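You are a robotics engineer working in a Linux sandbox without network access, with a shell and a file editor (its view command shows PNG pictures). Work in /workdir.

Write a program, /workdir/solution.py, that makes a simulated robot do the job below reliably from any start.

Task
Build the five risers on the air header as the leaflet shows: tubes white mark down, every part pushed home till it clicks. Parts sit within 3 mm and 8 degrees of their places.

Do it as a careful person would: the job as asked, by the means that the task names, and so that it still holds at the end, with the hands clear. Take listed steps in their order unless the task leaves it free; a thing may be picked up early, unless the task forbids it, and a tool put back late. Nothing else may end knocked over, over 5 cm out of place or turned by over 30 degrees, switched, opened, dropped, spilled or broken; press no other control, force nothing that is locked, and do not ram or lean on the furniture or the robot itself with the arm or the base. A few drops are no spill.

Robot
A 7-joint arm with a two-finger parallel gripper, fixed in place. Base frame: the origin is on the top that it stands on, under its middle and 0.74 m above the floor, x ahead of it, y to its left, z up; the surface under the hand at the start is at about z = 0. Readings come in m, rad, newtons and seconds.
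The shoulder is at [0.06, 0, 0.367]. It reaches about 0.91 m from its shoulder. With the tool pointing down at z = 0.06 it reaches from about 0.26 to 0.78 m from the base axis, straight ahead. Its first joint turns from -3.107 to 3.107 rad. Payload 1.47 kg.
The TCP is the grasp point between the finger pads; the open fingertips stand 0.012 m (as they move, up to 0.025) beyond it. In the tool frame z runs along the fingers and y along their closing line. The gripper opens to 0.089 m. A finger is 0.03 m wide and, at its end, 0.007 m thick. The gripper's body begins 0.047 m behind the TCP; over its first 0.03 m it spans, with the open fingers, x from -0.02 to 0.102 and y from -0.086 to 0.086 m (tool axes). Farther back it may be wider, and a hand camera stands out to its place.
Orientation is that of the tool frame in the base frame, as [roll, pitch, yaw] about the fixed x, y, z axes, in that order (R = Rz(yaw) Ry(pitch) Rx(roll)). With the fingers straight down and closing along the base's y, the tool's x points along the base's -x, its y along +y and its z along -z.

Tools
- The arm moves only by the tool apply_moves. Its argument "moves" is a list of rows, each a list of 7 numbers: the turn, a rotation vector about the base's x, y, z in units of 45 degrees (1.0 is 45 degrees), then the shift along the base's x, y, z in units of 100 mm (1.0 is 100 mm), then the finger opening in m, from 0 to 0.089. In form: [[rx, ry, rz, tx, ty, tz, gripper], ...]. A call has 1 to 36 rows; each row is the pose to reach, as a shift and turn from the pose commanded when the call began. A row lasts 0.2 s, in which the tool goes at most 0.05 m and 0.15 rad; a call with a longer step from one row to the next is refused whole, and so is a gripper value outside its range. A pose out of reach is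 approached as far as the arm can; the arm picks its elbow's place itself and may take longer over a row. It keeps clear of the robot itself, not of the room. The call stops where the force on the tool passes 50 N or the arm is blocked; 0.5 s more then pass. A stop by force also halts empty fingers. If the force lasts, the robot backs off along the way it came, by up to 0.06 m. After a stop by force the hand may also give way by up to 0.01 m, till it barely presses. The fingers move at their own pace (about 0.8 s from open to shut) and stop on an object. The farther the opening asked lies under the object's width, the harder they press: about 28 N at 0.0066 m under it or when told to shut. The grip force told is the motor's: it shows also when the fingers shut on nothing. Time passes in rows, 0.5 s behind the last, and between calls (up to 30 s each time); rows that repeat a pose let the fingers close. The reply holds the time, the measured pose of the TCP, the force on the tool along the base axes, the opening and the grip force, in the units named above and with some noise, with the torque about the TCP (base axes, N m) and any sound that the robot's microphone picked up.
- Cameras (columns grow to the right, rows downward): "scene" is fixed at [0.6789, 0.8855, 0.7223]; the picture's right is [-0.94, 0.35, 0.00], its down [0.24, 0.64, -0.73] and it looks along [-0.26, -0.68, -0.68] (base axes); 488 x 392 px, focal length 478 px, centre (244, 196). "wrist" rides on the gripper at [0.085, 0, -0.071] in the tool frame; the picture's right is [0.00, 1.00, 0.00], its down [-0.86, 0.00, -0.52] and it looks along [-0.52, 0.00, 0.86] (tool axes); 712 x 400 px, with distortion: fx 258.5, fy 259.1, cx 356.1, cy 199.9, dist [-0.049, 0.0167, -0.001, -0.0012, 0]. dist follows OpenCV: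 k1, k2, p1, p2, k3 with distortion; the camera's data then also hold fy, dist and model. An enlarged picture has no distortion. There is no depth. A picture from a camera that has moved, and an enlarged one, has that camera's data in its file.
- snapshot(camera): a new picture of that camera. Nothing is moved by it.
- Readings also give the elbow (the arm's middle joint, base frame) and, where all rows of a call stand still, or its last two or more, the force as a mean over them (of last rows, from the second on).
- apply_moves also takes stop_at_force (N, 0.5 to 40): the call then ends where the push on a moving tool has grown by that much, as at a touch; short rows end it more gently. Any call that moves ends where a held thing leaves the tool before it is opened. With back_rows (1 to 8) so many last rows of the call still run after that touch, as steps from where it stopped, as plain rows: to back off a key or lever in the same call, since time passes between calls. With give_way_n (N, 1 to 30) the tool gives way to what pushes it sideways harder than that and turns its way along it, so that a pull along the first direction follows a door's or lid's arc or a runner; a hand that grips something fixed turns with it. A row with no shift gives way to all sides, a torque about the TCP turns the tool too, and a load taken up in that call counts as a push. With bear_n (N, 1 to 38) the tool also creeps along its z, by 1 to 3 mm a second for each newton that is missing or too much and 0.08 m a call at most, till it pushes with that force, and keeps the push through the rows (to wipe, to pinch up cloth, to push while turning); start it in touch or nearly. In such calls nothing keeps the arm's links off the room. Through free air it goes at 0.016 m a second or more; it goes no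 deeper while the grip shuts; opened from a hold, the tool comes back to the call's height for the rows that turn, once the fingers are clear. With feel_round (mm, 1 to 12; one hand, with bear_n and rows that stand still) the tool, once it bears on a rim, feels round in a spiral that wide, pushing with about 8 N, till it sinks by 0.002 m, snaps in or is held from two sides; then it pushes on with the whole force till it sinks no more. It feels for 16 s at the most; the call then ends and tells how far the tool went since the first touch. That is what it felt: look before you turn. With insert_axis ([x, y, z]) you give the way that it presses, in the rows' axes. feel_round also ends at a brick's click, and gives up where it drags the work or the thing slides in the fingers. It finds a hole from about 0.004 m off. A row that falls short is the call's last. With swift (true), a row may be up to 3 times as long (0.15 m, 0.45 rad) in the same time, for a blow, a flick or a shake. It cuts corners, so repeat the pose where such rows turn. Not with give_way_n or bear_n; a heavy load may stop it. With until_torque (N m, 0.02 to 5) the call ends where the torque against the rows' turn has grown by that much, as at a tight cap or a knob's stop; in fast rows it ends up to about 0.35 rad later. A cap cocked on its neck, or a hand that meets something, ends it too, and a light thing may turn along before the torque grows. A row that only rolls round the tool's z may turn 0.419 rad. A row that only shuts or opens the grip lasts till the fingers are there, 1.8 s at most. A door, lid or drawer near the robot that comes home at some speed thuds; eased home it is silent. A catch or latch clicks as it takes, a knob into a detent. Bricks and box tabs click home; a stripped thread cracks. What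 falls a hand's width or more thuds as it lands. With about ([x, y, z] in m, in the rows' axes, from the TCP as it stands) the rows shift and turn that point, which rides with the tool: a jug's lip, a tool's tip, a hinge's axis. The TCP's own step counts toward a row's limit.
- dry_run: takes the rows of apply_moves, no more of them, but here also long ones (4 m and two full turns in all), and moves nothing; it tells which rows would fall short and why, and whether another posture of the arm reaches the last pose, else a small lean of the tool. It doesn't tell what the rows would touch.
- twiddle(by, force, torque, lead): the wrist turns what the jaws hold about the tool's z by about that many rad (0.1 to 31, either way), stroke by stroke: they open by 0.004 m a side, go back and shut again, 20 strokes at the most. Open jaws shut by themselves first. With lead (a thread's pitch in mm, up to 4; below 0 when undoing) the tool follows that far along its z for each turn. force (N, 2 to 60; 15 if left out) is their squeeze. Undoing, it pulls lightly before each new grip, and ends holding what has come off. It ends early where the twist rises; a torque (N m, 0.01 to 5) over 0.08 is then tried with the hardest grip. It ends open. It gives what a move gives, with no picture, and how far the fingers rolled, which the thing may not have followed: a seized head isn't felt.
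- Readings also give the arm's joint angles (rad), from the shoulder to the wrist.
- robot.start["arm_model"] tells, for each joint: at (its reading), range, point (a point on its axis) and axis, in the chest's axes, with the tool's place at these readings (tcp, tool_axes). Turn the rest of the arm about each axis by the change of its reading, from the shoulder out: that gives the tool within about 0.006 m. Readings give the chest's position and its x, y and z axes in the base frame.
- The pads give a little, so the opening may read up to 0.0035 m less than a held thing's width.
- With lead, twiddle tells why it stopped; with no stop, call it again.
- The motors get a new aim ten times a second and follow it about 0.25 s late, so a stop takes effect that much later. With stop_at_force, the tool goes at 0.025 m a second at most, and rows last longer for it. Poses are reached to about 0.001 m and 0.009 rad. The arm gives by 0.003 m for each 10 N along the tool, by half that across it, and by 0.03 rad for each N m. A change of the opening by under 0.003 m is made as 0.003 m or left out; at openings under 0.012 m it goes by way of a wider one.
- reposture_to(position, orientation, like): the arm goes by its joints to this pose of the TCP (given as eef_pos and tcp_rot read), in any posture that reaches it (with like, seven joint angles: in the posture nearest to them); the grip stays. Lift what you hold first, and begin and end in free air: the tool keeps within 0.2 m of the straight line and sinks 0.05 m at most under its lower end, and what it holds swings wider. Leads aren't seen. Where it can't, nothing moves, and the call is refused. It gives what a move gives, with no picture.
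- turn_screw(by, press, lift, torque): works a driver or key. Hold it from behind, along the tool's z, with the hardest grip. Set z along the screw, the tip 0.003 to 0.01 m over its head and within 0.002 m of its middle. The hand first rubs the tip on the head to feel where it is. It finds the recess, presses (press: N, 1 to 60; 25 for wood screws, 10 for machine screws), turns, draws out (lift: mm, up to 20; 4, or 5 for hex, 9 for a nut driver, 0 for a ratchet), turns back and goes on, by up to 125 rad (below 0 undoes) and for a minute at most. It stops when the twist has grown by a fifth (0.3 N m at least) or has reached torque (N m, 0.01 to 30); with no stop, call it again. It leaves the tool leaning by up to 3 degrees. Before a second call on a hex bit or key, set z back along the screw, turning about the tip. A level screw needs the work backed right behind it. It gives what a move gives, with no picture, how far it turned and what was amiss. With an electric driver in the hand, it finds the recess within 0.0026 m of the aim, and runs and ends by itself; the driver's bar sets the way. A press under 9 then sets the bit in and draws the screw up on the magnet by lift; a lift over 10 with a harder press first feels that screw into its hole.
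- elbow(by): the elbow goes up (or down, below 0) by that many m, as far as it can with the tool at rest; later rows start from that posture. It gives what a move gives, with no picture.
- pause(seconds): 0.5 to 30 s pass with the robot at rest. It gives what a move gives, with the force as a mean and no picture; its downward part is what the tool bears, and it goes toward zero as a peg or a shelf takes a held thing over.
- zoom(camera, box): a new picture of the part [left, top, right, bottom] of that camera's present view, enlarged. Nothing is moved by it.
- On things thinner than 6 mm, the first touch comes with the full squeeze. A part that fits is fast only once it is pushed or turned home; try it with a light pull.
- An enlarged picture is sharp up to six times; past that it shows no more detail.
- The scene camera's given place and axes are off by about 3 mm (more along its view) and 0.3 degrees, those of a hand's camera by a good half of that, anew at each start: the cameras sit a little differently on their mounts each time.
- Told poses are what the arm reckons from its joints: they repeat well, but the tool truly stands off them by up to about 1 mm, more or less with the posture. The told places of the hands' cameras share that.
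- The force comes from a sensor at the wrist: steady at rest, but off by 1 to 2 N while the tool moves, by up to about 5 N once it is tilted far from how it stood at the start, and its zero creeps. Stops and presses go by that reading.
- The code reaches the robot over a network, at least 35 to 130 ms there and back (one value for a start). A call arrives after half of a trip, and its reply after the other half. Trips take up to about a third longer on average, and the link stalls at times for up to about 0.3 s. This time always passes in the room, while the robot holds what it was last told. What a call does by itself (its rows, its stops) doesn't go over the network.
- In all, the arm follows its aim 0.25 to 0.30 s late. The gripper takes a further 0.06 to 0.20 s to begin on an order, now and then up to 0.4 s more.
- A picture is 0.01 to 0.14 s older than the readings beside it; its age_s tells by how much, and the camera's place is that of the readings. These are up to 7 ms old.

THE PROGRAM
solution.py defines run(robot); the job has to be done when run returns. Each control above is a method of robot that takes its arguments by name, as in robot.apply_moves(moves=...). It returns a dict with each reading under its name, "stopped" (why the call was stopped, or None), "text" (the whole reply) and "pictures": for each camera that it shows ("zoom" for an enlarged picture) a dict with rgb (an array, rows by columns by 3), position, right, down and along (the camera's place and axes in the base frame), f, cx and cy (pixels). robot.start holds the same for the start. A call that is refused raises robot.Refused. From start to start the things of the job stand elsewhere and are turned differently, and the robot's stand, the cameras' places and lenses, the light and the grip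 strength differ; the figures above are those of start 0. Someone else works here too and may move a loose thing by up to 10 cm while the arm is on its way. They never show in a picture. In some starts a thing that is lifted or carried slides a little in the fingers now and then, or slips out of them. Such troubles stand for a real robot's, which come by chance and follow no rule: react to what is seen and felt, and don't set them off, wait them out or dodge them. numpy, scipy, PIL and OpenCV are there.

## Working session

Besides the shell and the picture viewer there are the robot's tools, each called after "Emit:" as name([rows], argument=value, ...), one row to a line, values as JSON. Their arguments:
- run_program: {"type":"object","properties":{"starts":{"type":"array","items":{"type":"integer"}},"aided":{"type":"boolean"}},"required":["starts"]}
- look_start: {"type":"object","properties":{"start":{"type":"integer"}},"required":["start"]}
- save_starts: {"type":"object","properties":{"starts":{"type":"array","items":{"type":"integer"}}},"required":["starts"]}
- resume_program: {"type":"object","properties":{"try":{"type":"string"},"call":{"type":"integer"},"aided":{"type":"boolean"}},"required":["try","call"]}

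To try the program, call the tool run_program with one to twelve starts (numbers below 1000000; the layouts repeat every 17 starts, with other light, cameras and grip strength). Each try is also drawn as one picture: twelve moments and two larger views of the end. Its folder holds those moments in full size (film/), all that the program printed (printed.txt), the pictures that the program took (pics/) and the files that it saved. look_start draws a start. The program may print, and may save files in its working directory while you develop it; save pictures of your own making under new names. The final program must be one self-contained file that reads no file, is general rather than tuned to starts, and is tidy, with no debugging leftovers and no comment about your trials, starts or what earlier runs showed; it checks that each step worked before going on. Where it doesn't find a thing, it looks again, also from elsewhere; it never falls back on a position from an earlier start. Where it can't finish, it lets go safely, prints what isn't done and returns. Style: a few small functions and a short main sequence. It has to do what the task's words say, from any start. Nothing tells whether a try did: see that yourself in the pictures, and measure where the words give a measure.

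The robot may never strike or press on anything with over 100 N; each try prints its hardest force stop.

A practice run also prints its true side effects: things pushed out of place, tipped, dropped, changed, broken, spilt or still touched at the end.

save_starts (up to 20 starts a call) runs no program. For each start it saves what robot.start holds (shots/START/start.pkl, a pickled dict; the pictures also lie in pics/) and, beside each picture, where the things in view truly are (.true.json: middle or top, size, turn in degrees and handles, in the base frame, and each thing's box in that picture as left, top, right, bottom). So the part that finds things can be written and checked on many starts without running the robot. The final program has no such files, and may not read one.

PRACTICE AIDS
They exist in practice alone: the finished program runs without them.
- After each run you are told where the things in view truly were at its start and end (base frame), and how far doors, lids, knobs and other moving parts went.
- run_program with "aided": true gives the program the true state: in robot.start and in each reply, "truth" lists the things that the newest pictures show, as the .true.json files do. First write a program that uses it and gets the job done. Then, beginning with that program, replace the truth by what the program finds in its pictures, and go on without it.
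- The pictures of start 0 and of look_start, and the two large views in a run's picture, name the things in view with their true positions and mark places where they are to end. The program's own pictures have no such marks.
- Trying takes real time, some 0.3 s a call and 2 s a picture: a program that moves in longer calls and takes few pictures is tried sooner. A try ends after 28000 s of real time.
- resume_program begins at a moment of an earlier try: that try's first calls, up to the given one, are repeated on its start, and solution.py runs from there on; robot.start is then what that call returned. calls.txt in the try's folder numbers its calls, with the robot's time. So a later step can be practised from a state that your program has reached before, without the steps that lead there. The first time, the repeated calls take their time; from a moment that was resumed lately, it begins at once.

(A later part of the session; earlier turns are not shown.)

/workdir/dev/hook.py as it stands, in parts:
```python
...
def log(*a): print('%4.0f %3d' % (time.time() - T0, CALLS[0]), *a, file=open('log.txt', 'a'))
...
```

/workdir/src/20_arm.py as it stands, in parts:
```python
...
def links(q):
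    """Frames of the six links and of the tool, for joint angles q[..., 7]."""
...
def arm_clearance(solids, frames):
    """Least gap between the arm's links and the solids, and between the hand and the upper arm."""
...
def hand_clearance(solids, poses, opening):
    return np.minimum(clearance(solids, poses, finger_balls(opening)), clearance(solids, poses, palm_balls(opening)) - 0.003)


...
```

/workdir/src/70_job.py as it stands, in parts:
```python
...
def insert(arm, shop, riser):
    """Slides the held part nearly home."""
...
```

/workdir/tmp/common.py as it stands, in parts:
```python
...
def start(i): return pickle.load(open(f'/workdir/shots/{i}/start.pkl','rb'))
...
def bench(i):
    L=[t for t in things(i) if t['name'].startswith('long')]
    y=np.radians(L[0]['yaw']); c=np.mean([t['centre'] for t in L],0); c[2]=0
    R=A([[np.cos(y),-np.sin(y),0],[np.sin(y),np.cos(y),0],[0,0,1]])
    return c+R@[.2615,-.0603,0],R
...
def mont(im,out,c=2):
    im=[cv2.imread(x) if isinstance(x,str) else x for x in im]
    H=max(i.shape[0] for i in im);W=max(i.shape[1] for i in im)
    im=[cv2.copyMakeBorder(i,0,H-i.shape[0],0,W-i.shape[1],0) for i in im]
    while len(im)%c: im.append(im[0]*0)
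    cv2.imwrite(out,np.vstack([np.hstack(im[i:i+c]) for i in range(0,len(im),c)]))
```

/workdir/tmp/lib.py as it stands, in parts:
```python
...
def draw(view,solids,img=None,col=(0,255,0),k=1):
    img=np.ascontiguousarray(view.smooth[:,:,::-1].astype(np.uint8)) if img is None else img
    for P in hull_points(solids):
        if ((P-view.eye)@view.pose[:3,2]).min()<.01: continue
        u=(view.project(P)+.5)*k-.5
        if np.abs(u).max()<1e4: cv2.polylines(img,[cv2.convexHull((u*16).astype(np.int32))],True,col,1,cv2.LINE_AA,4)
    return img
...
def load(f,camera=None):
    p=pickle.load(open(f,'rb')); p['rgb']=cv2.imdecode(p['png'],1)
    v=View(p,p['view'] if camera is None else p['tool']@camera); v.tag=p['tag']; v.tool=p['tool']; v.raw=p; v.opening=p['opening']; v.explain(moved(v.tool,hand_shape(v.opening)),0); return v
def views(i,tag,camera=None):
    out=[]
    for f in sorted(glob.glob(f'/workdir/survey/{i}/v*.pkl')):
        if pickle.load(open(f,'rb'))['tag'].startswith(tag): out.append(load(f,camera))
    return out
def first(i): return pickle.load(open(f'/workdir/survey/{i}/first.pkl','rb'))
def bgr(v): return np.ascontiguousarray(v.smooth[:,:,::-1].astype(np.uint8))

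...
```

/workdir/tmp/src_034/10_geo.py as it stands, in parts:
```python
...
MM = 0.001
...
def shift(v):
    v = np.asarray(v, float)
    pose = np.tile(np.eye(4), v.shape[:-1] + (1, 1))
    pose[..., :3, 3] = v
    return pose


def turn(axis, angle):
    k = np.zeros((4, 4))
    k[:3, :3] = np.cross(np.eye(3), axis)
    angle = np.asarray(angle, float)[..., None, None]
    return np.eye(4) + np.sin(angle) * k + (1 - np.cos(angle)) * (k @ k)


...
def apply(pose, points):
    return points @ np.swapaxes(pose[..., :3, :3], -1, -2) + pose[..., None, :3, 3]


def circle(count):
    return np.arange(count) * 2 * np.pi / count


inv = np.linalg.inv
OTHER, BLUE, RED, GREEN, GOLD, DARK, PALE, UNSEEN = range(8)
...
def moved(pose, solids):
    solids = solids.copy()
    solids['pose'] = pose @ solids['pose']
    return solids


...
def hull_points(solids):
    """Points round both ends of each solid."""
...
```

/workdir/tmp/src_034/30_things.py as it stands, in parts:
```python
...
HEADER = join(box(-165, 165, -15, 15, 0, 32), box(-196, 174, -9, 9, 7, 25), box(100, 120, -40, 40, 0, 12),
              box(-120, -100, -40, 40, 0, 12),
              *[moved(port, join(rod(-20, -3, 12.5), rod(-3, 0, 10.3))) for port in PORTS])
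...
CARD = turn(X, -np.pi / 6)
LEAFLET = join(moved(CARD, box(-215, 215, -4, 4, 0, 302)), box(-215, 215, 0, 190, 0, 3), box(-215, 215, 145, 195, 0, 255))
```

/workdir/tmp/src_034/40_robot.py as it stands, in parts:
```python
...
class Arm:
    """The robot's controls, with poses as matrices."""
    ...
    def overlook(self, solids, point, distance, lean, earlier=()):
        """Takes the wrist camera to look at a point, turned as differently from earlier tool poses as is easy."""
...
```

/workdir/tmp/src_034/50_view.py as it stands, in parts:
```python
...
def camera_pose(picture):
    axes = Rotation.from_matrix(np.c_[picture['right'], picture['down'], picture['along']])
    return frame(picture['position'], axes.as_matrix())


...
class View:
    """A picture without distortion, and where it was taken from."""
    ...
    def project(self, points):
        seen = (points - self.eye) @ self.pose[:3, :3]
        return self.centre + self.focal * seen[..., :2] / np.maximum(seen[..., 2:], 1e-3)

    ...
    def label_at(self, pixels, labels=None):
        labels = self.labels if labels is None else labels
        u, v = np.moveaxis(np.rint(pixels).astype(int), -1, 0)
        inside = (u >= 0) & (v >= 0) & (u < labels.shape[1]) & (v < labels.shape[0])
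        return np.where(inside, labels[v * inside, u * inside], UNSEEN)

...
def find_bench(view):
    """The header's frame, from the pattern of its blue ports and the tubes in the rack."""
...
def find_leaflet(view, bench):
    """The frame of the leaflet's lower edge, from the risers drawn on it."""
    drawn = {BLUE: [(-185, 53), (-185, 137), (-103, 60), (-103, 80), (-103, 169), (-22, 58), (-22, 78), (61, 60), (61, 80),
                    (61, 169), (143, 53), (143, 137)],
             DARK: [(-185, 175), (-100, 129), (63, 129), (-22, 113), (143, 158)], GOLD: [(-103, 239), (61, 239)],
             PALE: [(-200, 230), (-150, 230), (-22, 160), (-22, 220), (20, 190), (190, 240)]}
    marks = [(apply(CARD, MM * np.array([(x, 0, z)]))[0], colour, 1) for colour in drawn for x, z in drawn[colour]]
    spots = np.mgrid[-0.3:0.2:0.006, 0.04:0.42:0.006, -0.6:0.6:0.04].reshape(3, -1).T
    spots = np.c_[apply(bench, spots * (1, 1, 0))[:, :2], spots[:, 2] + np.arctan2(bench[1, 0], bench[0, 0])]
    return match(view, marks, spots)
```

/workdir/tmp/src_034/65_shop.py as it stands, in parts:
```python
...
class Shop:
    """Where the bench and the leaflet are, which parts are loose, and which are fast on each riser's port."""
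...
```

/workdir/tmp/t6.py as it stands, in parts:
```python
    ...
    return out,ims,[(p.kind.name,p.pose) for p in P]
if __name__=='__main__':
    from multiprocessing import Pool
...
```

View /workdir/runs/035_start23/film.png

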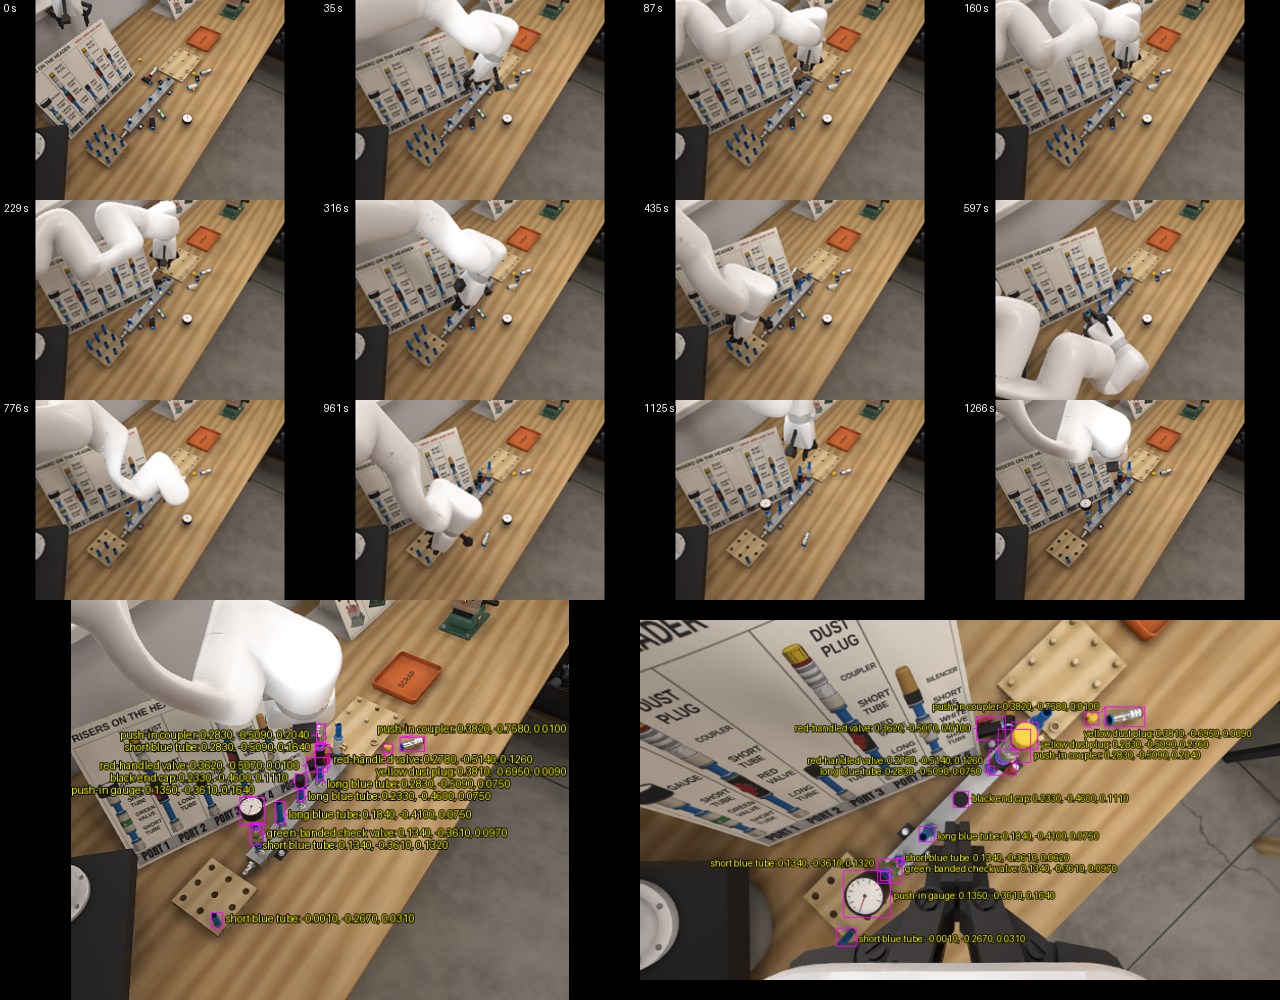

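```bash
cd /workdir && head -12 runs/035_start23/calls.txt | cut -c1-330; cat > tmp/t18.py <<'E'
from lib import *
run=sys.argv[1]; v=load(f'runs/{run}/v000.pkl'); ims=[]
print(v.tool[:3,3], v.raw['q'])
for k in range(3):
    B,s=find_bench(v); L,t=find_leaflet(v,B); print(B[:3,3],s,L[:3,3],np.degrees(np.arctan2(L[1,0],L[0,0])),t)
im=cv2.resize(bgr(v),None,fx=1,fy=1); draw(v,moved(L,LEAFLET),im); draw(v,moved(B,HEADER),im,(0,0,255)); 
print(im.shape)
ims=[im]
for n in range(1,4):
    w=load(f'runs/{run}/v{n:03d}.pkl'); print(n,w.tag,w.tool[:3,3],w.smooth.shape)
print(first(6)['leaflet'][:3,3],np.degrees(np.arctan2(first(6)['leaflet'][1,0],first(6)['leaflet'][0,0])))
cv2.imwrite('tmp/a.png',im)
E
python tmp/t18.py 035_start23
```

```text
1 0.1 s zoom
2 2.2 s reposture_to
3 3.3 s reposture_to
4 3.4 s zoom
5 5.6 s reposture_to
6 7.6 s reposture_to
7 9.4 s apply_moves
8 9.4 s zoom
9 12.8 s reposture_to
10 13.6 s apply_moves
11 13.6 s zoom
12 13.7 s zoom
[ 0.496 -0.196  0.277] [-0.34   0.084 -0.086  2.091  0.009  0.969  2.71 ]
[ 0.228 -0.463  0.   ] 1.0 [ 0.286 -0.265  0.   ] -43.59055133042774 0.88
[ 0.228 -0.463  0.   ] 1.0 [ 0.286 -0.265  0.   ] -43.71294800954002 0.88
[ 0.228 -0.463  0.   ] 1.0 [ 0.286 -0.265  0.   ] -43.70597117870756 0.88
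(392, 488, 3)
1 survey [ 0.34  -0.389  0.249] (392, 488, 3)
2 measure_bench [ 0.255 -0.439  0.225] (398, 712, 3)
3 measure_bench [ 0.226 -0.468  0.172] (398, 712, 3)
[ 0.306 -0.253  0.   ] -45.74826021632844
```

View /workdir/tmp/a.png

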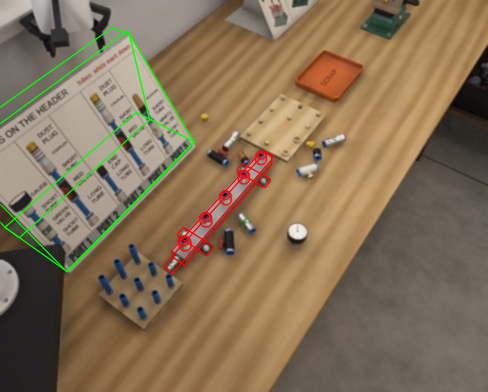

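```bash
cd /workdir && cat > tmp/t19.py <<'E'
from lib import *
run='035_start23'; v=load(f'runs/{run}/v000.pkl'); w=load(f'runs/{run}/v002.pkl'); v1=load(f'runs/{run}/v001.pkl')
B,s=find_bench(v); L,t=find_leaflet(v,B); shop=Shop(B,L)
class R: Refused=KeyError
arm=Arm.__new__(Arm); arm.robot=R; arm.q=v.raw['q']; arm.pose=v.tool; arm.camera=inv(w.tool)@w.pose; arm.opening=.089; arm.load=None; arm.reply={'opening':.089}
solids=shop.solids(); card=moved(L,LEAFLET)
def swing(q,pose):
    Q=np.linspace(arm.q,q,12); F=links(Q); print('swing to',q.round(2),pose[:3,3].round(3))
    for k in range(12): print('    ',F[6][k,:3,3].round(3),(apply(inv(L),F[6][k,None,:3,3])[0]*1000).round(),'hand %.0f arm %.0f'%(1000*hand_clearance(card,F[6][k],.089),1000*arm_clearance(card,[f[k] for f in F])))
    arm.q,arm.pose=q,pose
arm.swing=swing; arm.nudge=lambda *a:0
arm.overlook(solids,shop.bench[:3,3],.33,0)
print('hit',v1.raw['q'],(apply(inv(L),v1.tool[None,:3,3])[0]*1000).round(),hand_clearance(card,v1.tool,.089))
print(hull_points(LEAFLET[:1])[0].min(0),hull_points(LEAFLET[:1])[0].max(0))
E
python tmp/t19.py
```

```text
swing to [-0.72  0.12  0.03  2.17 -0.4   0.89  2.34] [ 0.385 -0.344  0.245]
     [ 0.496 -0.197  0.277] [105. 194. 277.] hand 2 arm 30
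     [ 0.487 -0.212  0.273] [110. 177. 273.] hand -1 arm 30
     [ 0.478 -0.227  0.27 ] [114. 160. 270.] hand 0 arm 30
     [ 0.469 -0.242  0.267] [117. 143. 267.] hand -5 arm 30
     [ 0.459 -0.256  0.263] [120. 126. 263.] hand -9 arm 30
     [ 0.449 -0.27   0.26 ] [122. 109. 260.] hand -9 arm 30
     [ 0.439 -0.283  0.258] [124.  93. 258.] hand 0 arm 30
     [ 0.429 -0.296  0.255] [125.  76. 255.] hand 14 arm 30
     [ 0.418 -0.309  0.252] [126.  60. 252.] hand 27 arm 30
     [ 0.407 -0.321  0.25 ] [127.  43. 250.] hand 27 arm 30
     [ 0.396 -0.332  0.248] [127.  27. 248.] hand 27 arm 30
     [ 0.385 -0.344  0.245] [126.  11. 245.] hand 27 arm 30
swing to [-1.11  0.15  0.14  2.25 -0.8   0.82  1.97] [ 0.254 -0.439  0.225]
     [ 0.385 -0.344  0.245] [126.  11. 245.] hand 27 arm 30
     [ 0.373 -0.355  0.243] [126.  -4. 243.] hand 27 arm 30
     [ 0.362 -0.365  0.241] [124. -20. 241.] hand 27 arm 30
     [ 0.35  -0.375  0.239] [123. -35. 239.] hand 27 arm 30
     [ 0.338 -0.384  0.237] [121. -50. 237.] hand 27 arm 30
     [ 0.327 -0.393  0.235] [118. -65. 235.] hand 27 arm 30
     [ 0.315 -0.402  0.234] [116. -79. 234.] hand 27 arm 30
     [ 0.303 -0.41   0.232] [113. -94. 232.] hand 27 arm 30
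     [ 0.291 -0.418  0.23 ] [ 109. -108.  230.] hand 27 arm 30
     [ 0.278 -0.425  0.228] [ 106. -121.  228.] hand 27 arm 30
     [ 0.266 -0.432  0.227] [ 102. -135.  227.] hand 27 arm 30
     [ 0.254 -0.439  0.225] [  97. -148.  225.] hand 27 arm 30
hit [-0.836  0.11   0.045  2.189 -0.56   0.878  2.19 ] [125. -52. 249.] 0.027
[-0.215 -0.003 -0.002] [0.215 0.154 0.264]
```

```bash
cd /workdir && cat >> tmp/t19.py <<'E'
print('----')
F=links(v.raw['q'])
for k in range(len(solids)):
    s=solids[k:k+1]; a,h=arm_clearance(s,F),hand_clearance(s,F[6],.089)
    if min(a,h)<.02: print(k,len(solids),(inv(B)@s['pose'][0])[:3,3].round(3),s['half'][0],'arm %.3f hand %.3f'%(a,h))
cal=pickle.load(open('tmp/cal.pkl','rb'))
for i in range(17):
    Fi=first(i); sh=Shop(Fi['bench'],Fi['leaflet']); S=sh.solids(); st=start(i); F=links(A(st['joint angles'])); o=[]
    for k in range(len(S)):
        s=S[k:k+1]; a,h=arm_clearance(s,F),hand_clearance(s,F[6],.089)
        if min(a,h)<.02: o.append('%s arm %.0f hand %.0f'%(((inv(sh.bench)@s['pose'][0])[:3,3]*1000).round(),a*1e3,h*1e3))
    print(i,F[6][:3,3].round(3),(apply(inv(sh.bench),F[6][None,:3,3])[0]*1000).round(),o)
E
python tmp/t19.py | sed -n '/----/,$p'
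```

```text
----
35 57 [0.655 0.51  0.32 ] [0.845 0.09  0.04 ] arm 0.030 hand -0.027
39 57 [-0.103  0.256  0.131] [0.215 0.004 0.151] arm 0.030 hand 0.002
41 57 [-0.106  0.351  0.128] [0.215 0.025 0.128] arm 0.030 hand 0.010
0 [ 0.449 -0.115  0.345] [278. 208. 345.] []
1 [ 0.29  -0.275  0.334] [218.  84. 334.] []
2 [ 0.431 -0.168  0.301] [222. 229. 301.] []
3 [ 0.448 -0.115  0.317] [ -44. -304.  317.] []
4 [ 0.181 -0.432  0.302] [-264. -168.  302.] []
5 [ 0.462 -0.024  0.305] [100. 155. 305.] []
6 [ 0.203 -0.398  0.347] [-63.  18. 347.] []
7 [ 0.345 -0.342  0.34 ] [-145. -135.  340.] []
8 [0.453 0.093 0.343] [  58. -283.  343.] []
9 [0.175 0.377 0.244] [ 107. -328.  244.] []
10 [ 0.453 -0.098  0.35 ] [-95.  58. 350.] []
11 [ 0.333 -0.312  0.266] [-106. -102.  266.] []
12 [0.297 0.261 0.326] [ 119. -159.  326.] []
13 [0.45  0.191 0.327] [ 56.  -8. 327.] []
14 [ 0.251 -0.272  0.276] [263.  77. 276.] []
15 [ 0.504 -0.175  0.255] [ 16.  33. 255.] []
16 [0.453 0.272 0.352] [ -9. -69. 352.] []
```

```bash
cd /workdir && cat > tmp/t20.py <<'E'
from lib import *
cal=pickle.load(open('tmp/cal.pkl','rb'))
drawn = {BLUE: [(-185, 53), (-185, 137), (-103, 60), (-103, 80), (-103, 169), (-22, 58), (-22, 78), (61, 60), (61, 80),
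                    (61, 169), (143, 53), (143, 137)],
             DARK: [(-185, 175), (-100, 129), (63, 129), (-22, 113), (143, 158)], GOLD: [(-103, 239), (61, 239)],
             PALE: [(-200, 230), (-150, 230), (-22, 160), (-22, 220), (20, 190), (190, 240)]}
def rect(V,L):
    x,z=np.meshgrid(np.arange(-240,240,1.5),np.arange(320,-20,-1.5)); P=apply(L@CARD,MM*np.stack([x,0*x,z],-1).reshape(-1,3)); acc=np.zeros(x.shape+(3,)); n=np.zeros(x.shape)
    for v in V:
        if (v.eye-L[:3,3])@(L@CARD)[:3,1]>-.08: continue
        u=v.project(P).reshape(x.shape+(2,)).astype(np.float32); ok=v.label_at(u,v.unexplained)!=UNSEEN
        acc+=cv2.remap(v.smooth,u,None,cv2.INTER_LINEAR)*ok[...,None]; n+=ok
    im=np.ascontiguousarray((acc/np.maximum(n,1)[...,None])[...,::-1].astype(np.uint8))
    cv2.rectangle(im,(int(25/1.5),int(18/1.5)),(int(455/1.5),int(320/1.5)),(0,255,0))
    for c in drawn:
        for a,b in drawn[c]: cv2.circle(im,(int((a+240)/1.5),int((320-b)/1.5)),2,(0,0,255),-1)
    return im
ims=[]
for i in range(17):
    B,C=cal[i]; F=first(i); L=B@inv(F['bench'])@F['leaflet']; r=inv(B)@L; print(i,(r[:2,3]*1000).round(),round(np.degrees(np.arctan2(r[1,0],r[0,0])),1),end=' | ')
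    im=rect(views(i,'survey',C),L); cv2.putText(im,str(i),(2,12),0,.5,(0,255,255)); ims.append(im)
mont(ims,'tmp/a.png',5)
E
python tmp/t20.py; echo; python - <<'E'
import sys; sys.path.insert(0,'/workdir/tmp')
from lib import *
for d in sorted(glob.glob('/workdir/runs/03[45]*')):
    S=pickle.load(open(sorted(glob.glob(d+'/s*.pkl'))[0],'rb')); r=S['leaflet'][1]['pose']@inv(LEAFLET[1]['pose']); print(d[-12:],int(d.split('start')[1])%17,(r[:2,3]*1000).round(),round(np.degrees(np.arctan2(r[1,0],r[0,0])),1))
E
```

```text
0 [ 97. 263.] -0.3 | 1 [ 52. 283.] 1.7 | 2 [ 12. 248.] 7.8 | 3 [-101.  279.] 4.7 | 4 [-16. 242.] -2.2 | 5 [ -5. 276.] 0.5 | 6 [-92. 194.] -0.8 | 7 [-107.  269.] 11.0 | 8 [ 34. 270.] -4.1 | 9 [-67. 255.] 7.6 | 10 [-114.  279.] -7.7 | 11 [-41. 280.] 6.1 | 12 [-108.  162.] 13.3 | 13 [150. 234.] 8.5 | 14 [ 36. 281.] 4.8 | 15 [ 55. 299.] 1.8 | 16 [ -8. 297.] -7.2 | 
/034_start16 16 [ -7. 294.] -5.5
s/034_start4 4 [-12. 233.] -2.2
/035_start17 0 [ 93. 261.] -0.6
/035_start20 3 [-122.  309.] 5.7
/035_start22 5 [ -2. 276.] 0.8
/035_start23 6 [-125.   65.] -19.8
/035_start26 9 [-62. 257.] 7.7
/035_start30 13 [146. 232.] 9.0
```

View /workdir/tmp/a.png

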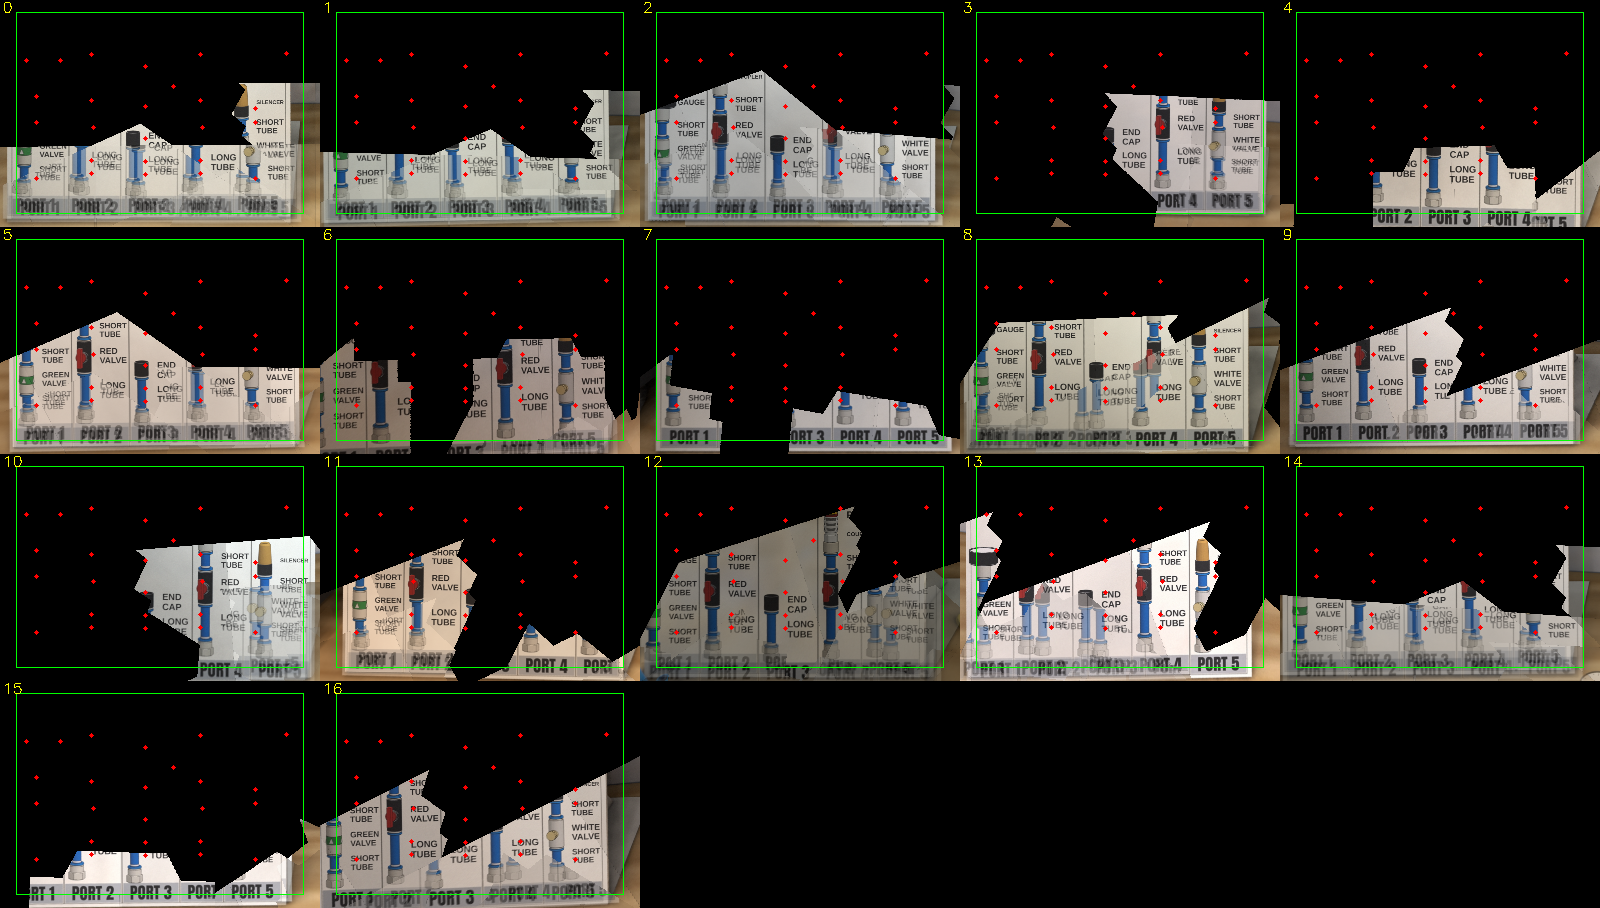

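```bash
cd /workdir && cat > tmp/t21.py <<'E'
from lib import *
from scipy.optimize import minimize
cal=pickle.load(open('tmp/cal.pkl','rb'))
def stack(V,P,shape,blur=0):
    out=[]
    for v in V:
        u=v.project(P).reshape(shape+(2,)).astype(np.float32); ok=v.label_at(u,v.unexplained)!=UNSEEN
        if ok.sum()>200: out.append((cv2.remap(v.smooth,u,None,cv2.INTER_LINEAR),ok,v))
    return out
def plane(L,p): return L@shift(p[0]*MM*Y)@turn(Z,np.radians(p[1]))@turn(X,-np.radians(30+p[2]))
def job(i):
    B,C=cal[i]; F=first(i); L=B@inv(F['bench'])@F['leaflet']; V=[v for v in views(i,'survey',C) if (v.eye-L[:3,3])@(L@CARD)[:3,1]<-.08]
    x,z=np.meshgrid(np.arange(-200,200,2.),np.arange(240,0,-2.)); G=MM*np.stack([x,0*x,z],-1).reshape(-1,3)
    V=[s[2] for s in stack(V,apply(plane(L,(0,0,0)),G),x.shape)]
    def cost(p,sig):
        S=stack(V,apply(plane(L,p),G),x.shape); I=[]
        for im,ok,v in S:
            g=np.log(im.mean(-1)+10); w=ok.astype(np.float32); h=cv2.GaussianBlur(g*w,(0,0),sig)/(cv2.GaussianBlur(w,(0,0),sig)+1e-3)-cv2.GaussianBlur(g*w,(0,0),8)/(cv2.GaussianBlur(w,(0,0),8)+1e-3); I.append((h,ok,v))
        a=b=1e-6
        for (h,o,v),(k,p_,w) in itertools.combinations(I,2):
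            if np.linalg.norm(v.eye-w.eye)>.05: m=o&p_; a+=(h*k)[m].sum(); b+=(h*h+k*k)[m].sum()/2
        return -a/b
    p=min([(y,0,0) for y in range(-36,30,4)],key=lambda p:cost(p,2))
    for sig in (2,.8): r=minimize(cost,p,args=(sig,),method='Nelder-Mead',options=dict(initial_simplex=np.r_[[p],p+np.diag([3,1,2])],maxfev=120)); p=r.x
    x,z=np.meshgrid(np.arange(-250,250,1.),np.arange(320,-30,-1.)); S=stack(V,apply(plane(L,p),MM*np.stack([x,0*x,z],-1).reshape(-1,3)),x.shape)
    im=(sum(s[0]*s[1][...,None] for s in S)/np.maximum(1,sum(s[1].astype(int) for s in S))[...,None])[...,::-1].astype(np.uint8).copy()
    cv2.line(im,(0,320),(500,320),(0,255,0)); cv2.line(im,(250,0),(250,350),(0,255,0)); cv2.putText(im,str(i),(2,12),0,.5,(0,255,255))
    return i,p,r.fun,im,plane(L,p)
if __name__=='__main__':
    from multiprocessing import Pool
    with Pool(2) as pool: R=pool.map(job,[0,2,5,8,9,13,14,16,12],1)
    for r in R: print(r[0],r[1].round(1),round(r[2],2))
    mont([r[3] for r in R],'tmp/a.png',3); pickle.dump({r[0]:r[4] for r in R},open('tmp/planes.pkl','wb'))
E
export OMP_NUM_THREADS=1 OPENBLAS_NUM_THREADS=1; time python tmp/t21.py
```

```text
0 [-17.6   0.4   0.3] -0.94
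2 [-19.2  -0.1   0.3] -0.98
5 [-16.8   0.7   0.1] -0.98
8 [-18.    0.4  -0.2] -0.96
9 [-12.9   0.6  -0.5] -0.97
13 [-17.6   1.5   0.1] -0.97
14 [-35.1   1.8   7.9] -0.83
16 [-23.6   2.2   0. ] -0.94
12 [-22.7   0.1   0.8] -0.92
real	0m19.216s
user	0m33.257s
sys	0m0.443s
```

View /workdir/tmp/a.png

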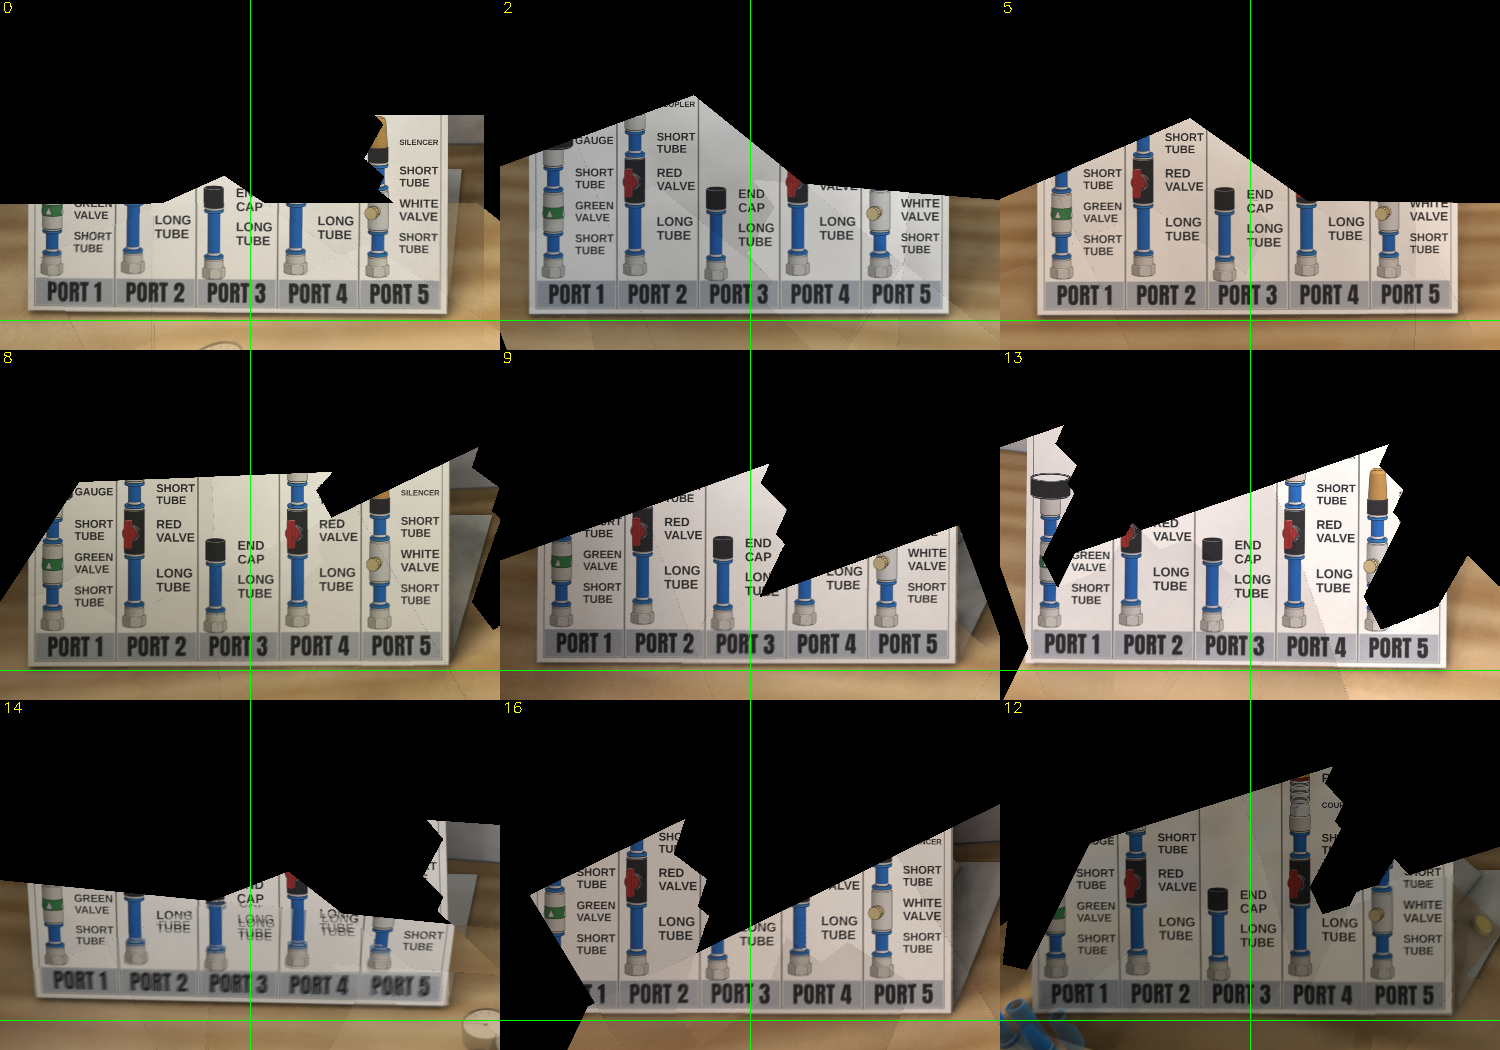

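```bash
cd /workdir && cat > tmp/t22.py <<'E'
from lib import *
cal=pickle.load(open('tmp/cal.pkl','rb')); PL=pickle.load(open('tmp/planes.pkl','rb'))
import os; print(sorted({pickle.load(open(f,'rb'))['tag'] for f in glob.glob('survey/0/v*.pkl')}))
ims=[]
for i in (0,2,5,8,9,13):
    st=start(i); p=st['pictures']['scene']; v=View(p,camera_pose(p)); B,s=find_bench(v); v.pose=cal[i][0]@inv(B)@v.pose
    x,z=np.meshgrid(np.arange(-250,250,1.),np.arange(320,-30,-1.)); u=v.project(apply(PL[i],MM*np.stack([x,0*x,z],-1).reshape(-1,3))).reshape(x.shape+(2,)).astype(np.float32)
    im=cv2.remap(bgr(v),u,None,cv2.INTER_CUBIC)
    for k in range(0,350,50): cv2.line(im,(0,320-k),(12,320-k),(0,255,0))
    ims.append(im)
mont(ims,'tmp/a.png',3)
E
python tmp/t22.py
```

```text
['cal0', 'cal1', 'cal2', 'cal3', 'survey0', 'survey1', 'survey2', 'survey3', 'survey4', 'wide']
```

View /workdir/tmp/a.png

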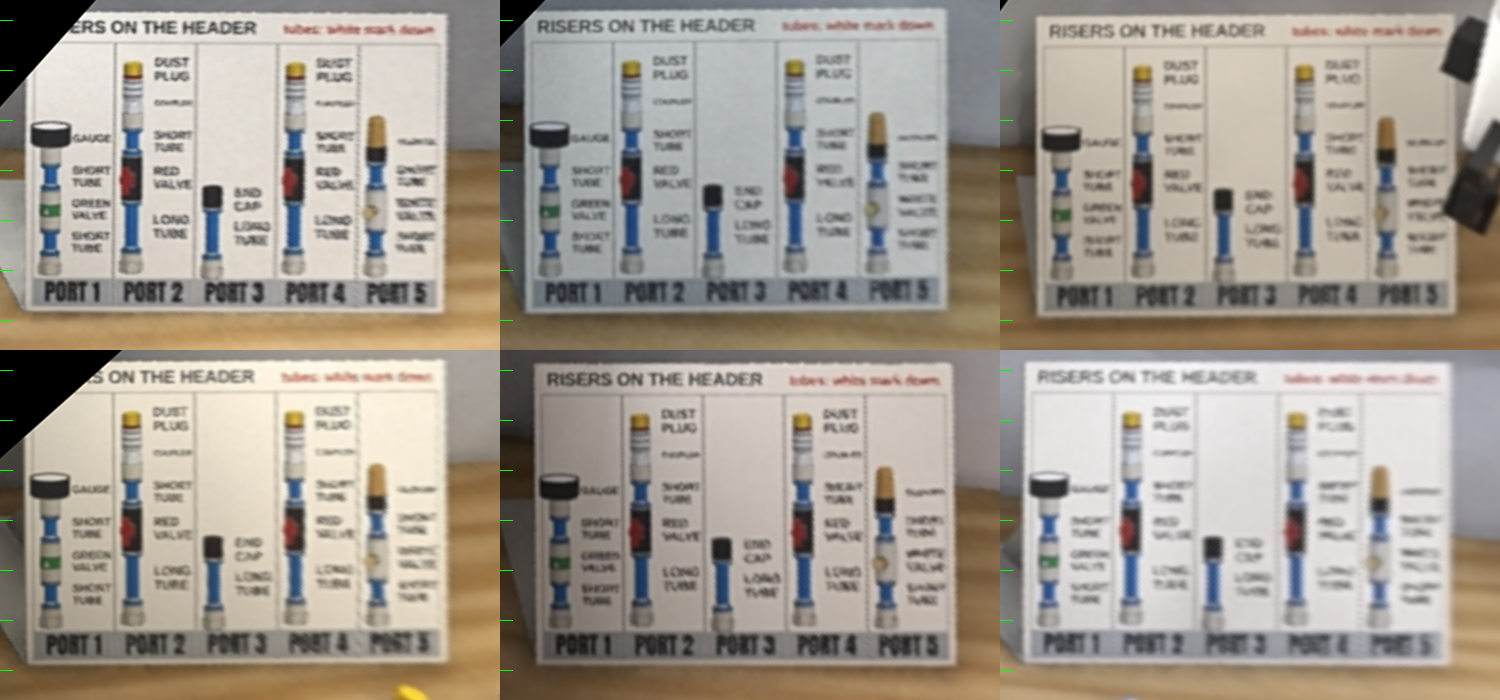

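```bash
cd /workdir && python - <<'E'
p='src/50_view.py'; s=open(p).read()
a=s.index("    drawn = {BLUE"); b=s.index("    spots = np.mgrid[-0.3:0.2")
s=s[:a]+'''    tall = {BLUE: (72, 90, 107, 168, 183), DARK: (123, 152), GOLD: (251,), PALE: (283,)}
    columns = [{BLUE: (70, 82, 133, 145), DARK: (182,), PALE: (215, 260)}, tall, {BLUE: (67, 85, 102), DARK: (122,), PALE: (145, 240)},
               tall, {BLUE: (70, 82, 135, 149), DARK: (164,), GOLD: (186,), PALE: (220, 260)}]
    marks = [(apply(CARD, MM * np.array([(81.5 * i - 185.5 + side, 0, z)]))[0], colour, 1)
             for i, column in enumerate(columns) for colour in column for z in column[colour] for side in [2.5 * (-1) ** z]]
'''+s[b:]
open(p,'w').write(s)
E
cat > tmp/t23.py <<'E'
from lib import *
cal=pickle.load(open('tmp/cal.pkl','rb')); PL=pickle.load(open('tmp/planes.pkl','rb'))
def f(r): return '%s %5.1f'%((r[:2,3]*1000).round(),np.degrees(np.arctan2(r[1,0],r[0,0])))
ims=[]; out={}
for i in range(17):
    st=start(i); p=st['pictures']['scene']; v=View(p,camera_pose(p)); B,s=find_bench(v); t=time.time(); L,sc=find_leaflet(v,B); t=time.time()-t; r=inv(B)@L; o='%2d scene %s %.2f %.1fs'%(i,f(r),sc,t)
    w=views(i,'wide',cal[i][1])[0]; L2,s2=find_leaflet(w,cal[i][0]); o+=' | wrist %s %.2f'%(f(inv(cal[i][0])@L2),s2)
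    if i in PL: o+=' | true %s'%f(inv(cal[i][0])@PL[i])
    print(o); im=draw(v,moved(L,LEAFLET)); ims.append(im[:300,:300].copy()); out[i]=r
mont(ims,'tmp/a.png',6); pickle.dump(out,open('tmp/leaf.pkl','wb'))
E
python tmp/t23.py
```

```text
 0 scene [ 81. 244.]   0.1 0.97 0.5s | wrist [-276.   39.] -31.8 0.10 | true [ 97. 245.]   0.1
 1 scene [ 42. 267.]   2.8 0.87 0.4s | wrist [-91.  66.]  29.5 0.13
 2 scene [  3. 230.]   7.9 0.97 0.4s | wrist [-161.  201.]   4.6 0.21 | true [ 15. 229.]   7.7
 3 scene [-96. 272.]   4.3 0.97 0.4s | wrist [-71.  42.] -32.4 0.13
 4 scene [ -4. 219.]  -3.3 0.82 0.4s | wrist [-32.  69.]  29.8 0.21
 5 scene [ -9. 260.]   1.6 0.90 0.6s | wrist [-85.  57.]  26.5 0.18 | true [ -5. 259.]   1.3
 6 scene [-106.  168.]  -0.1 0.82 0.4s | wrist [-13.  37.]  20.1 0.23
 7 scene [-96. 253.]  10.6 0.97 0.5s | wrist [-17.  57.]  26.9 0.21
 8 scene [ 23. 258.]  -4.0 0.87 0.4s | wrist [-106.   70.]  29.8 0.15 | true [ 32. 252.]  -3.7
 9 scene [-70. 240.]   7.7 0.97 0.6s | wrist [-14.  47.]  23.7 0.18 | true [-66. 242.]   8.2
10 scene [-103.  257.]  -8.2 0.79 0.4s | wrist [114.  63.]  -9.4 0.13
11 scene [-31. 263.]   5.3 0.82 0.5s | wrist [-91.  62.]  28.0 0.21
12 scene [-114.  132.]  13.1 0.97 0.5s | wrist [-89.  41.]  20.8 0.21 | true [-103.  140.]  13.4
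13 scene [139. 216.]   8.9 0.95 0.5s | wrist [-209.   41.] -32.3 0.15 | true [152. 216.]  10.0
14 scene [ 27. 262.]   4.8 0.97 0.4s | wrist [-93.  64.]  29.3 0.13 | true [ 39. 246.]   6.7
15 scene [ 44. 281.]   2.4 0.87 0.4s | wrist [-31.  70.]  30.1 0.21
16 scene [-19. 273.]  -5.5 0.95 0.5s | wrist [-91.  60.]  26.9 0.18 | true [-11. 273.]  -5.0
```

View /workdir/tmp/a.png

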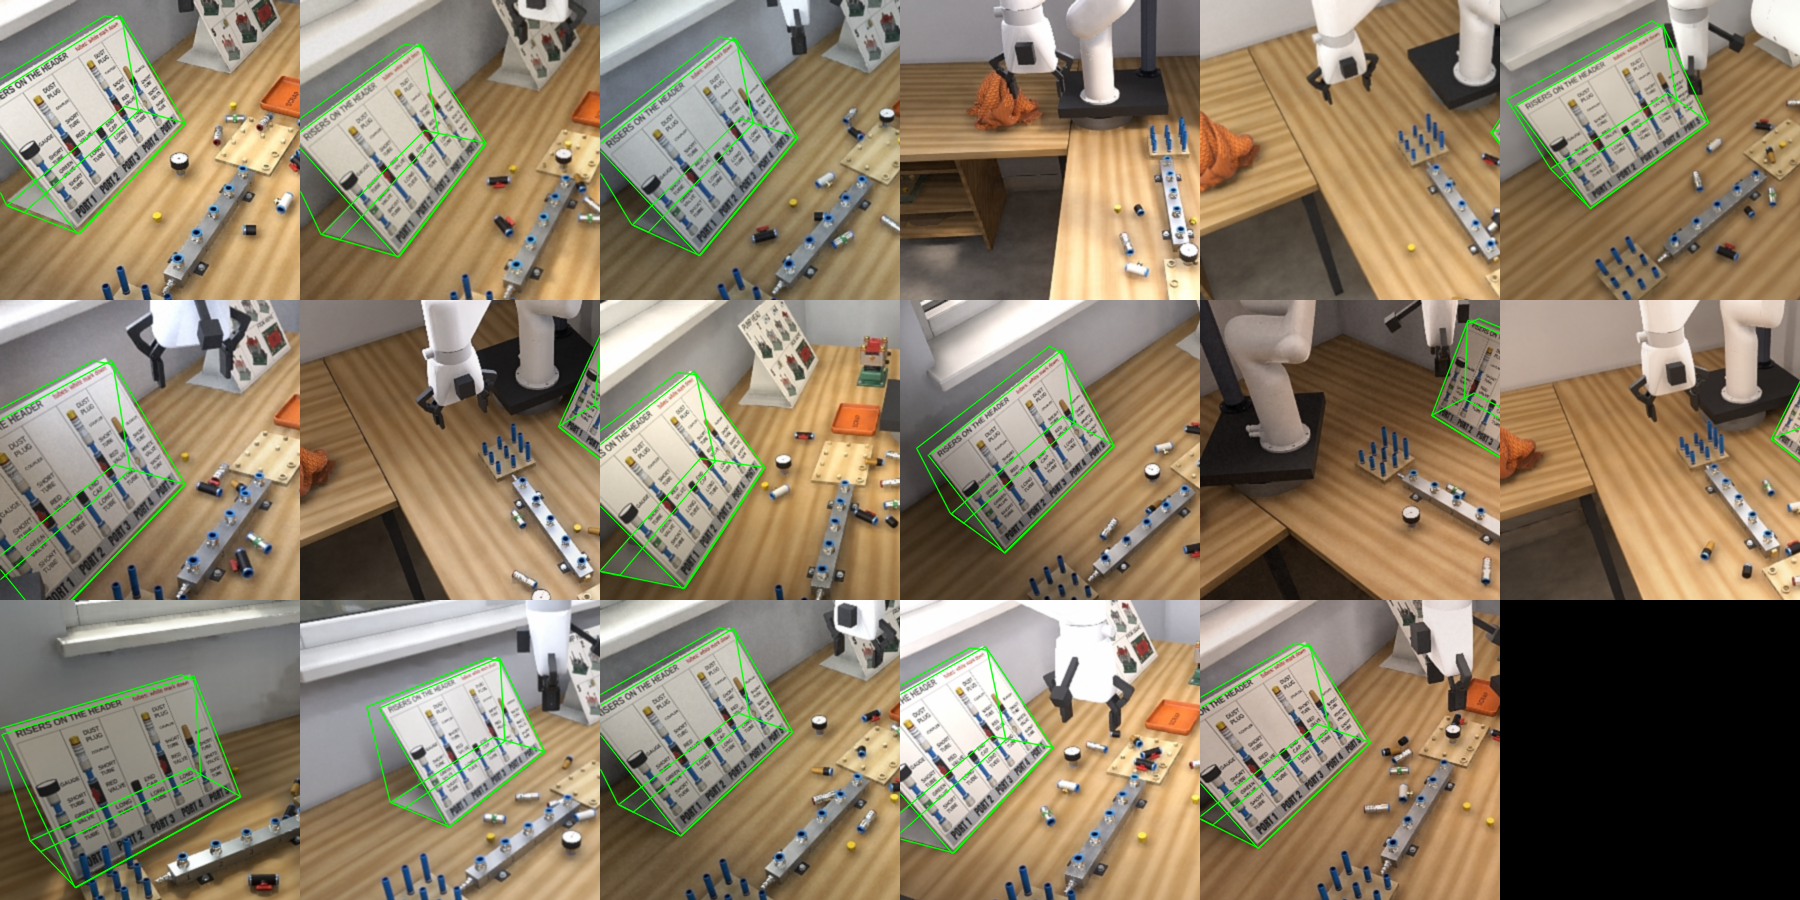

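Emit:
save_starts(starts=[1003,1004,1006,1007,1010,1011,1013,1014,1015,1023,1024,1027,1030,1031,1032,1040,1041,1043,1044,1047])

```text
shots/1003: start.pkl, pics/000_scene.true.json, pics/000_wrist.true.json
shots/1004: start.pkl, pics/000_scene.true.json, pics/000_wrist.true.json
shots/1006: start.pkl, pics/000_scene.true.json, pics/000_wrist.true.json
shots/1007: start.pkl, pics/000_scene.true.json, pics/000_wrist.true.json
shots/1010: start.pkl, pics/000_scene.true.json, pics/000_wrist.true.json
shots/1011: start.pkl, pics/000_scene.true.json, pics/000_wrist.true.json
shots/1013: start.pkl, pics/000_scene.true.json, pics/000_wrist.true.json
shots/1014: start.pkl, pics/000_scene.true.json, pics/000_wrist.true.json
shots/1015: start.pkl, pics/000_scene.true.json, pics/000_wrist.true.json
shots/1023: start.pkl, pics/000_scene.true.json, pics/000_wrist.true.json
shots/1024: start.pkl, pics/000_scene.true.json, pics/000_wrist.true.json
shots/1027: start.pkl, pics/000_scene.true.json, pics/000_wrist.true.json
shots/1030: start.pkl, pics/000_scene.true.json, pics/000_wrist.true.json
shots/1031: start.pkl, pics/000_scene.true.json, pics/000_wrist.true.json
shots/1032: start.pkl, pics/000_scene.true.json, pics/000_wrist.true.json
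shots/1040: start.pkl, pics/000_scene.true.json, pics/000_wrist.true.json
shots/1041: start.pkl, pics/000_scene.true.json, pics/000_wrist.true.json
shots/1043: start.pkl, pics/000_scene.true.json, pics/000_wrist.true.json
shots/1044: start.pkl, pics/000_scene.true.json, pics/000_wrist.true.json
shots/1047: start.pkl, pics/000_scene.true.json, pics/000_wrist.true.json
```

```bash
cd /workdir && ls shots | tr '\n' ' '; cat tmp/common.py
```

```text
0 1 10 1003 1004 1006 1007 1010 1011 1013 1014 1015 1023 1024 1027 1030 1031 1032 1040 1041 1043 1044 1047 11 12 13 14 15 16 2 3 4 5 6 7 8 9 import pickle,numpy as np,cv2,json
np.set_printoptions(precision=3,suppress=True,linewidth=200)
A=np.array
def start(i): return pickle.load(open(f'/workdir/shots/{i}/start.pkl','rb'))
def things(i): return json.load(open(f'/workdir/shots/{i}/pics/000_scene.true.json'))['things']
def bench(i):
    L=[t for t in things(i) if t['name'].startswith('long')]
    y=np.radians(L[0]['yaw']); c=np.mean([t['centre'] for t in L],0); c[2]=0
    R=A([[np.cos(y),-np.sin(y),0],[np.sin(y),np.cos(y),0],[0,0,1]])
    return c+R@[.2615,-.0603,0],R
def ray(p,u,v):
    d=p['along']+(u-p['cx'])/p['f']*p['right']+(v-p['cy'])/p['f']*p['down']; return p['position'],d/np.linalg.norm(d)
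def tri(obs,frame=True):
    M=np.zeros((3,3));b=np.zeros(3);L=[]
    for i,u,v in obs:
        o,d=ray(start(i)['pictures']['scene'],u%488,v%392)
        if frame: c,R=bench(i); o=R.T@(o-c); d=R.T@d
        P=np.eye(3)-np.outer(d,d); M+=P; b+=P@o; L.append((P,o))
    x=np.linalg.solve(M,b); return x,A([np.linalg.norm(P@(x-o)) for P,o in L])
def onz(i,u,v,z,frame=True):
    o,d=ray(start(i)['pictures']['scene'],u%488,v%392); x=o+d*(z-o[2])/d[2]
    if frame: c,R=bench(i); x=R.T@(x-c)
    return x
def mont(im,out,c=2):
    im=[cv2.imread(x) if isinstance(x,str) else x for x in im]
    H=max(i.shape[0] for i in im);W=max(i.shape[1] for i in im)
    im=[cv2.copyMakeBorder(i,0,H-i.shape[0],0,W-i.shape[1],0) for i in im]
    while len(im)%c: im.append(im[0]*0)
    cv2.imwrite(out,np.vstack([np.hstack(im[i:i+c]) for i in range(0,len(im),c)]))
```

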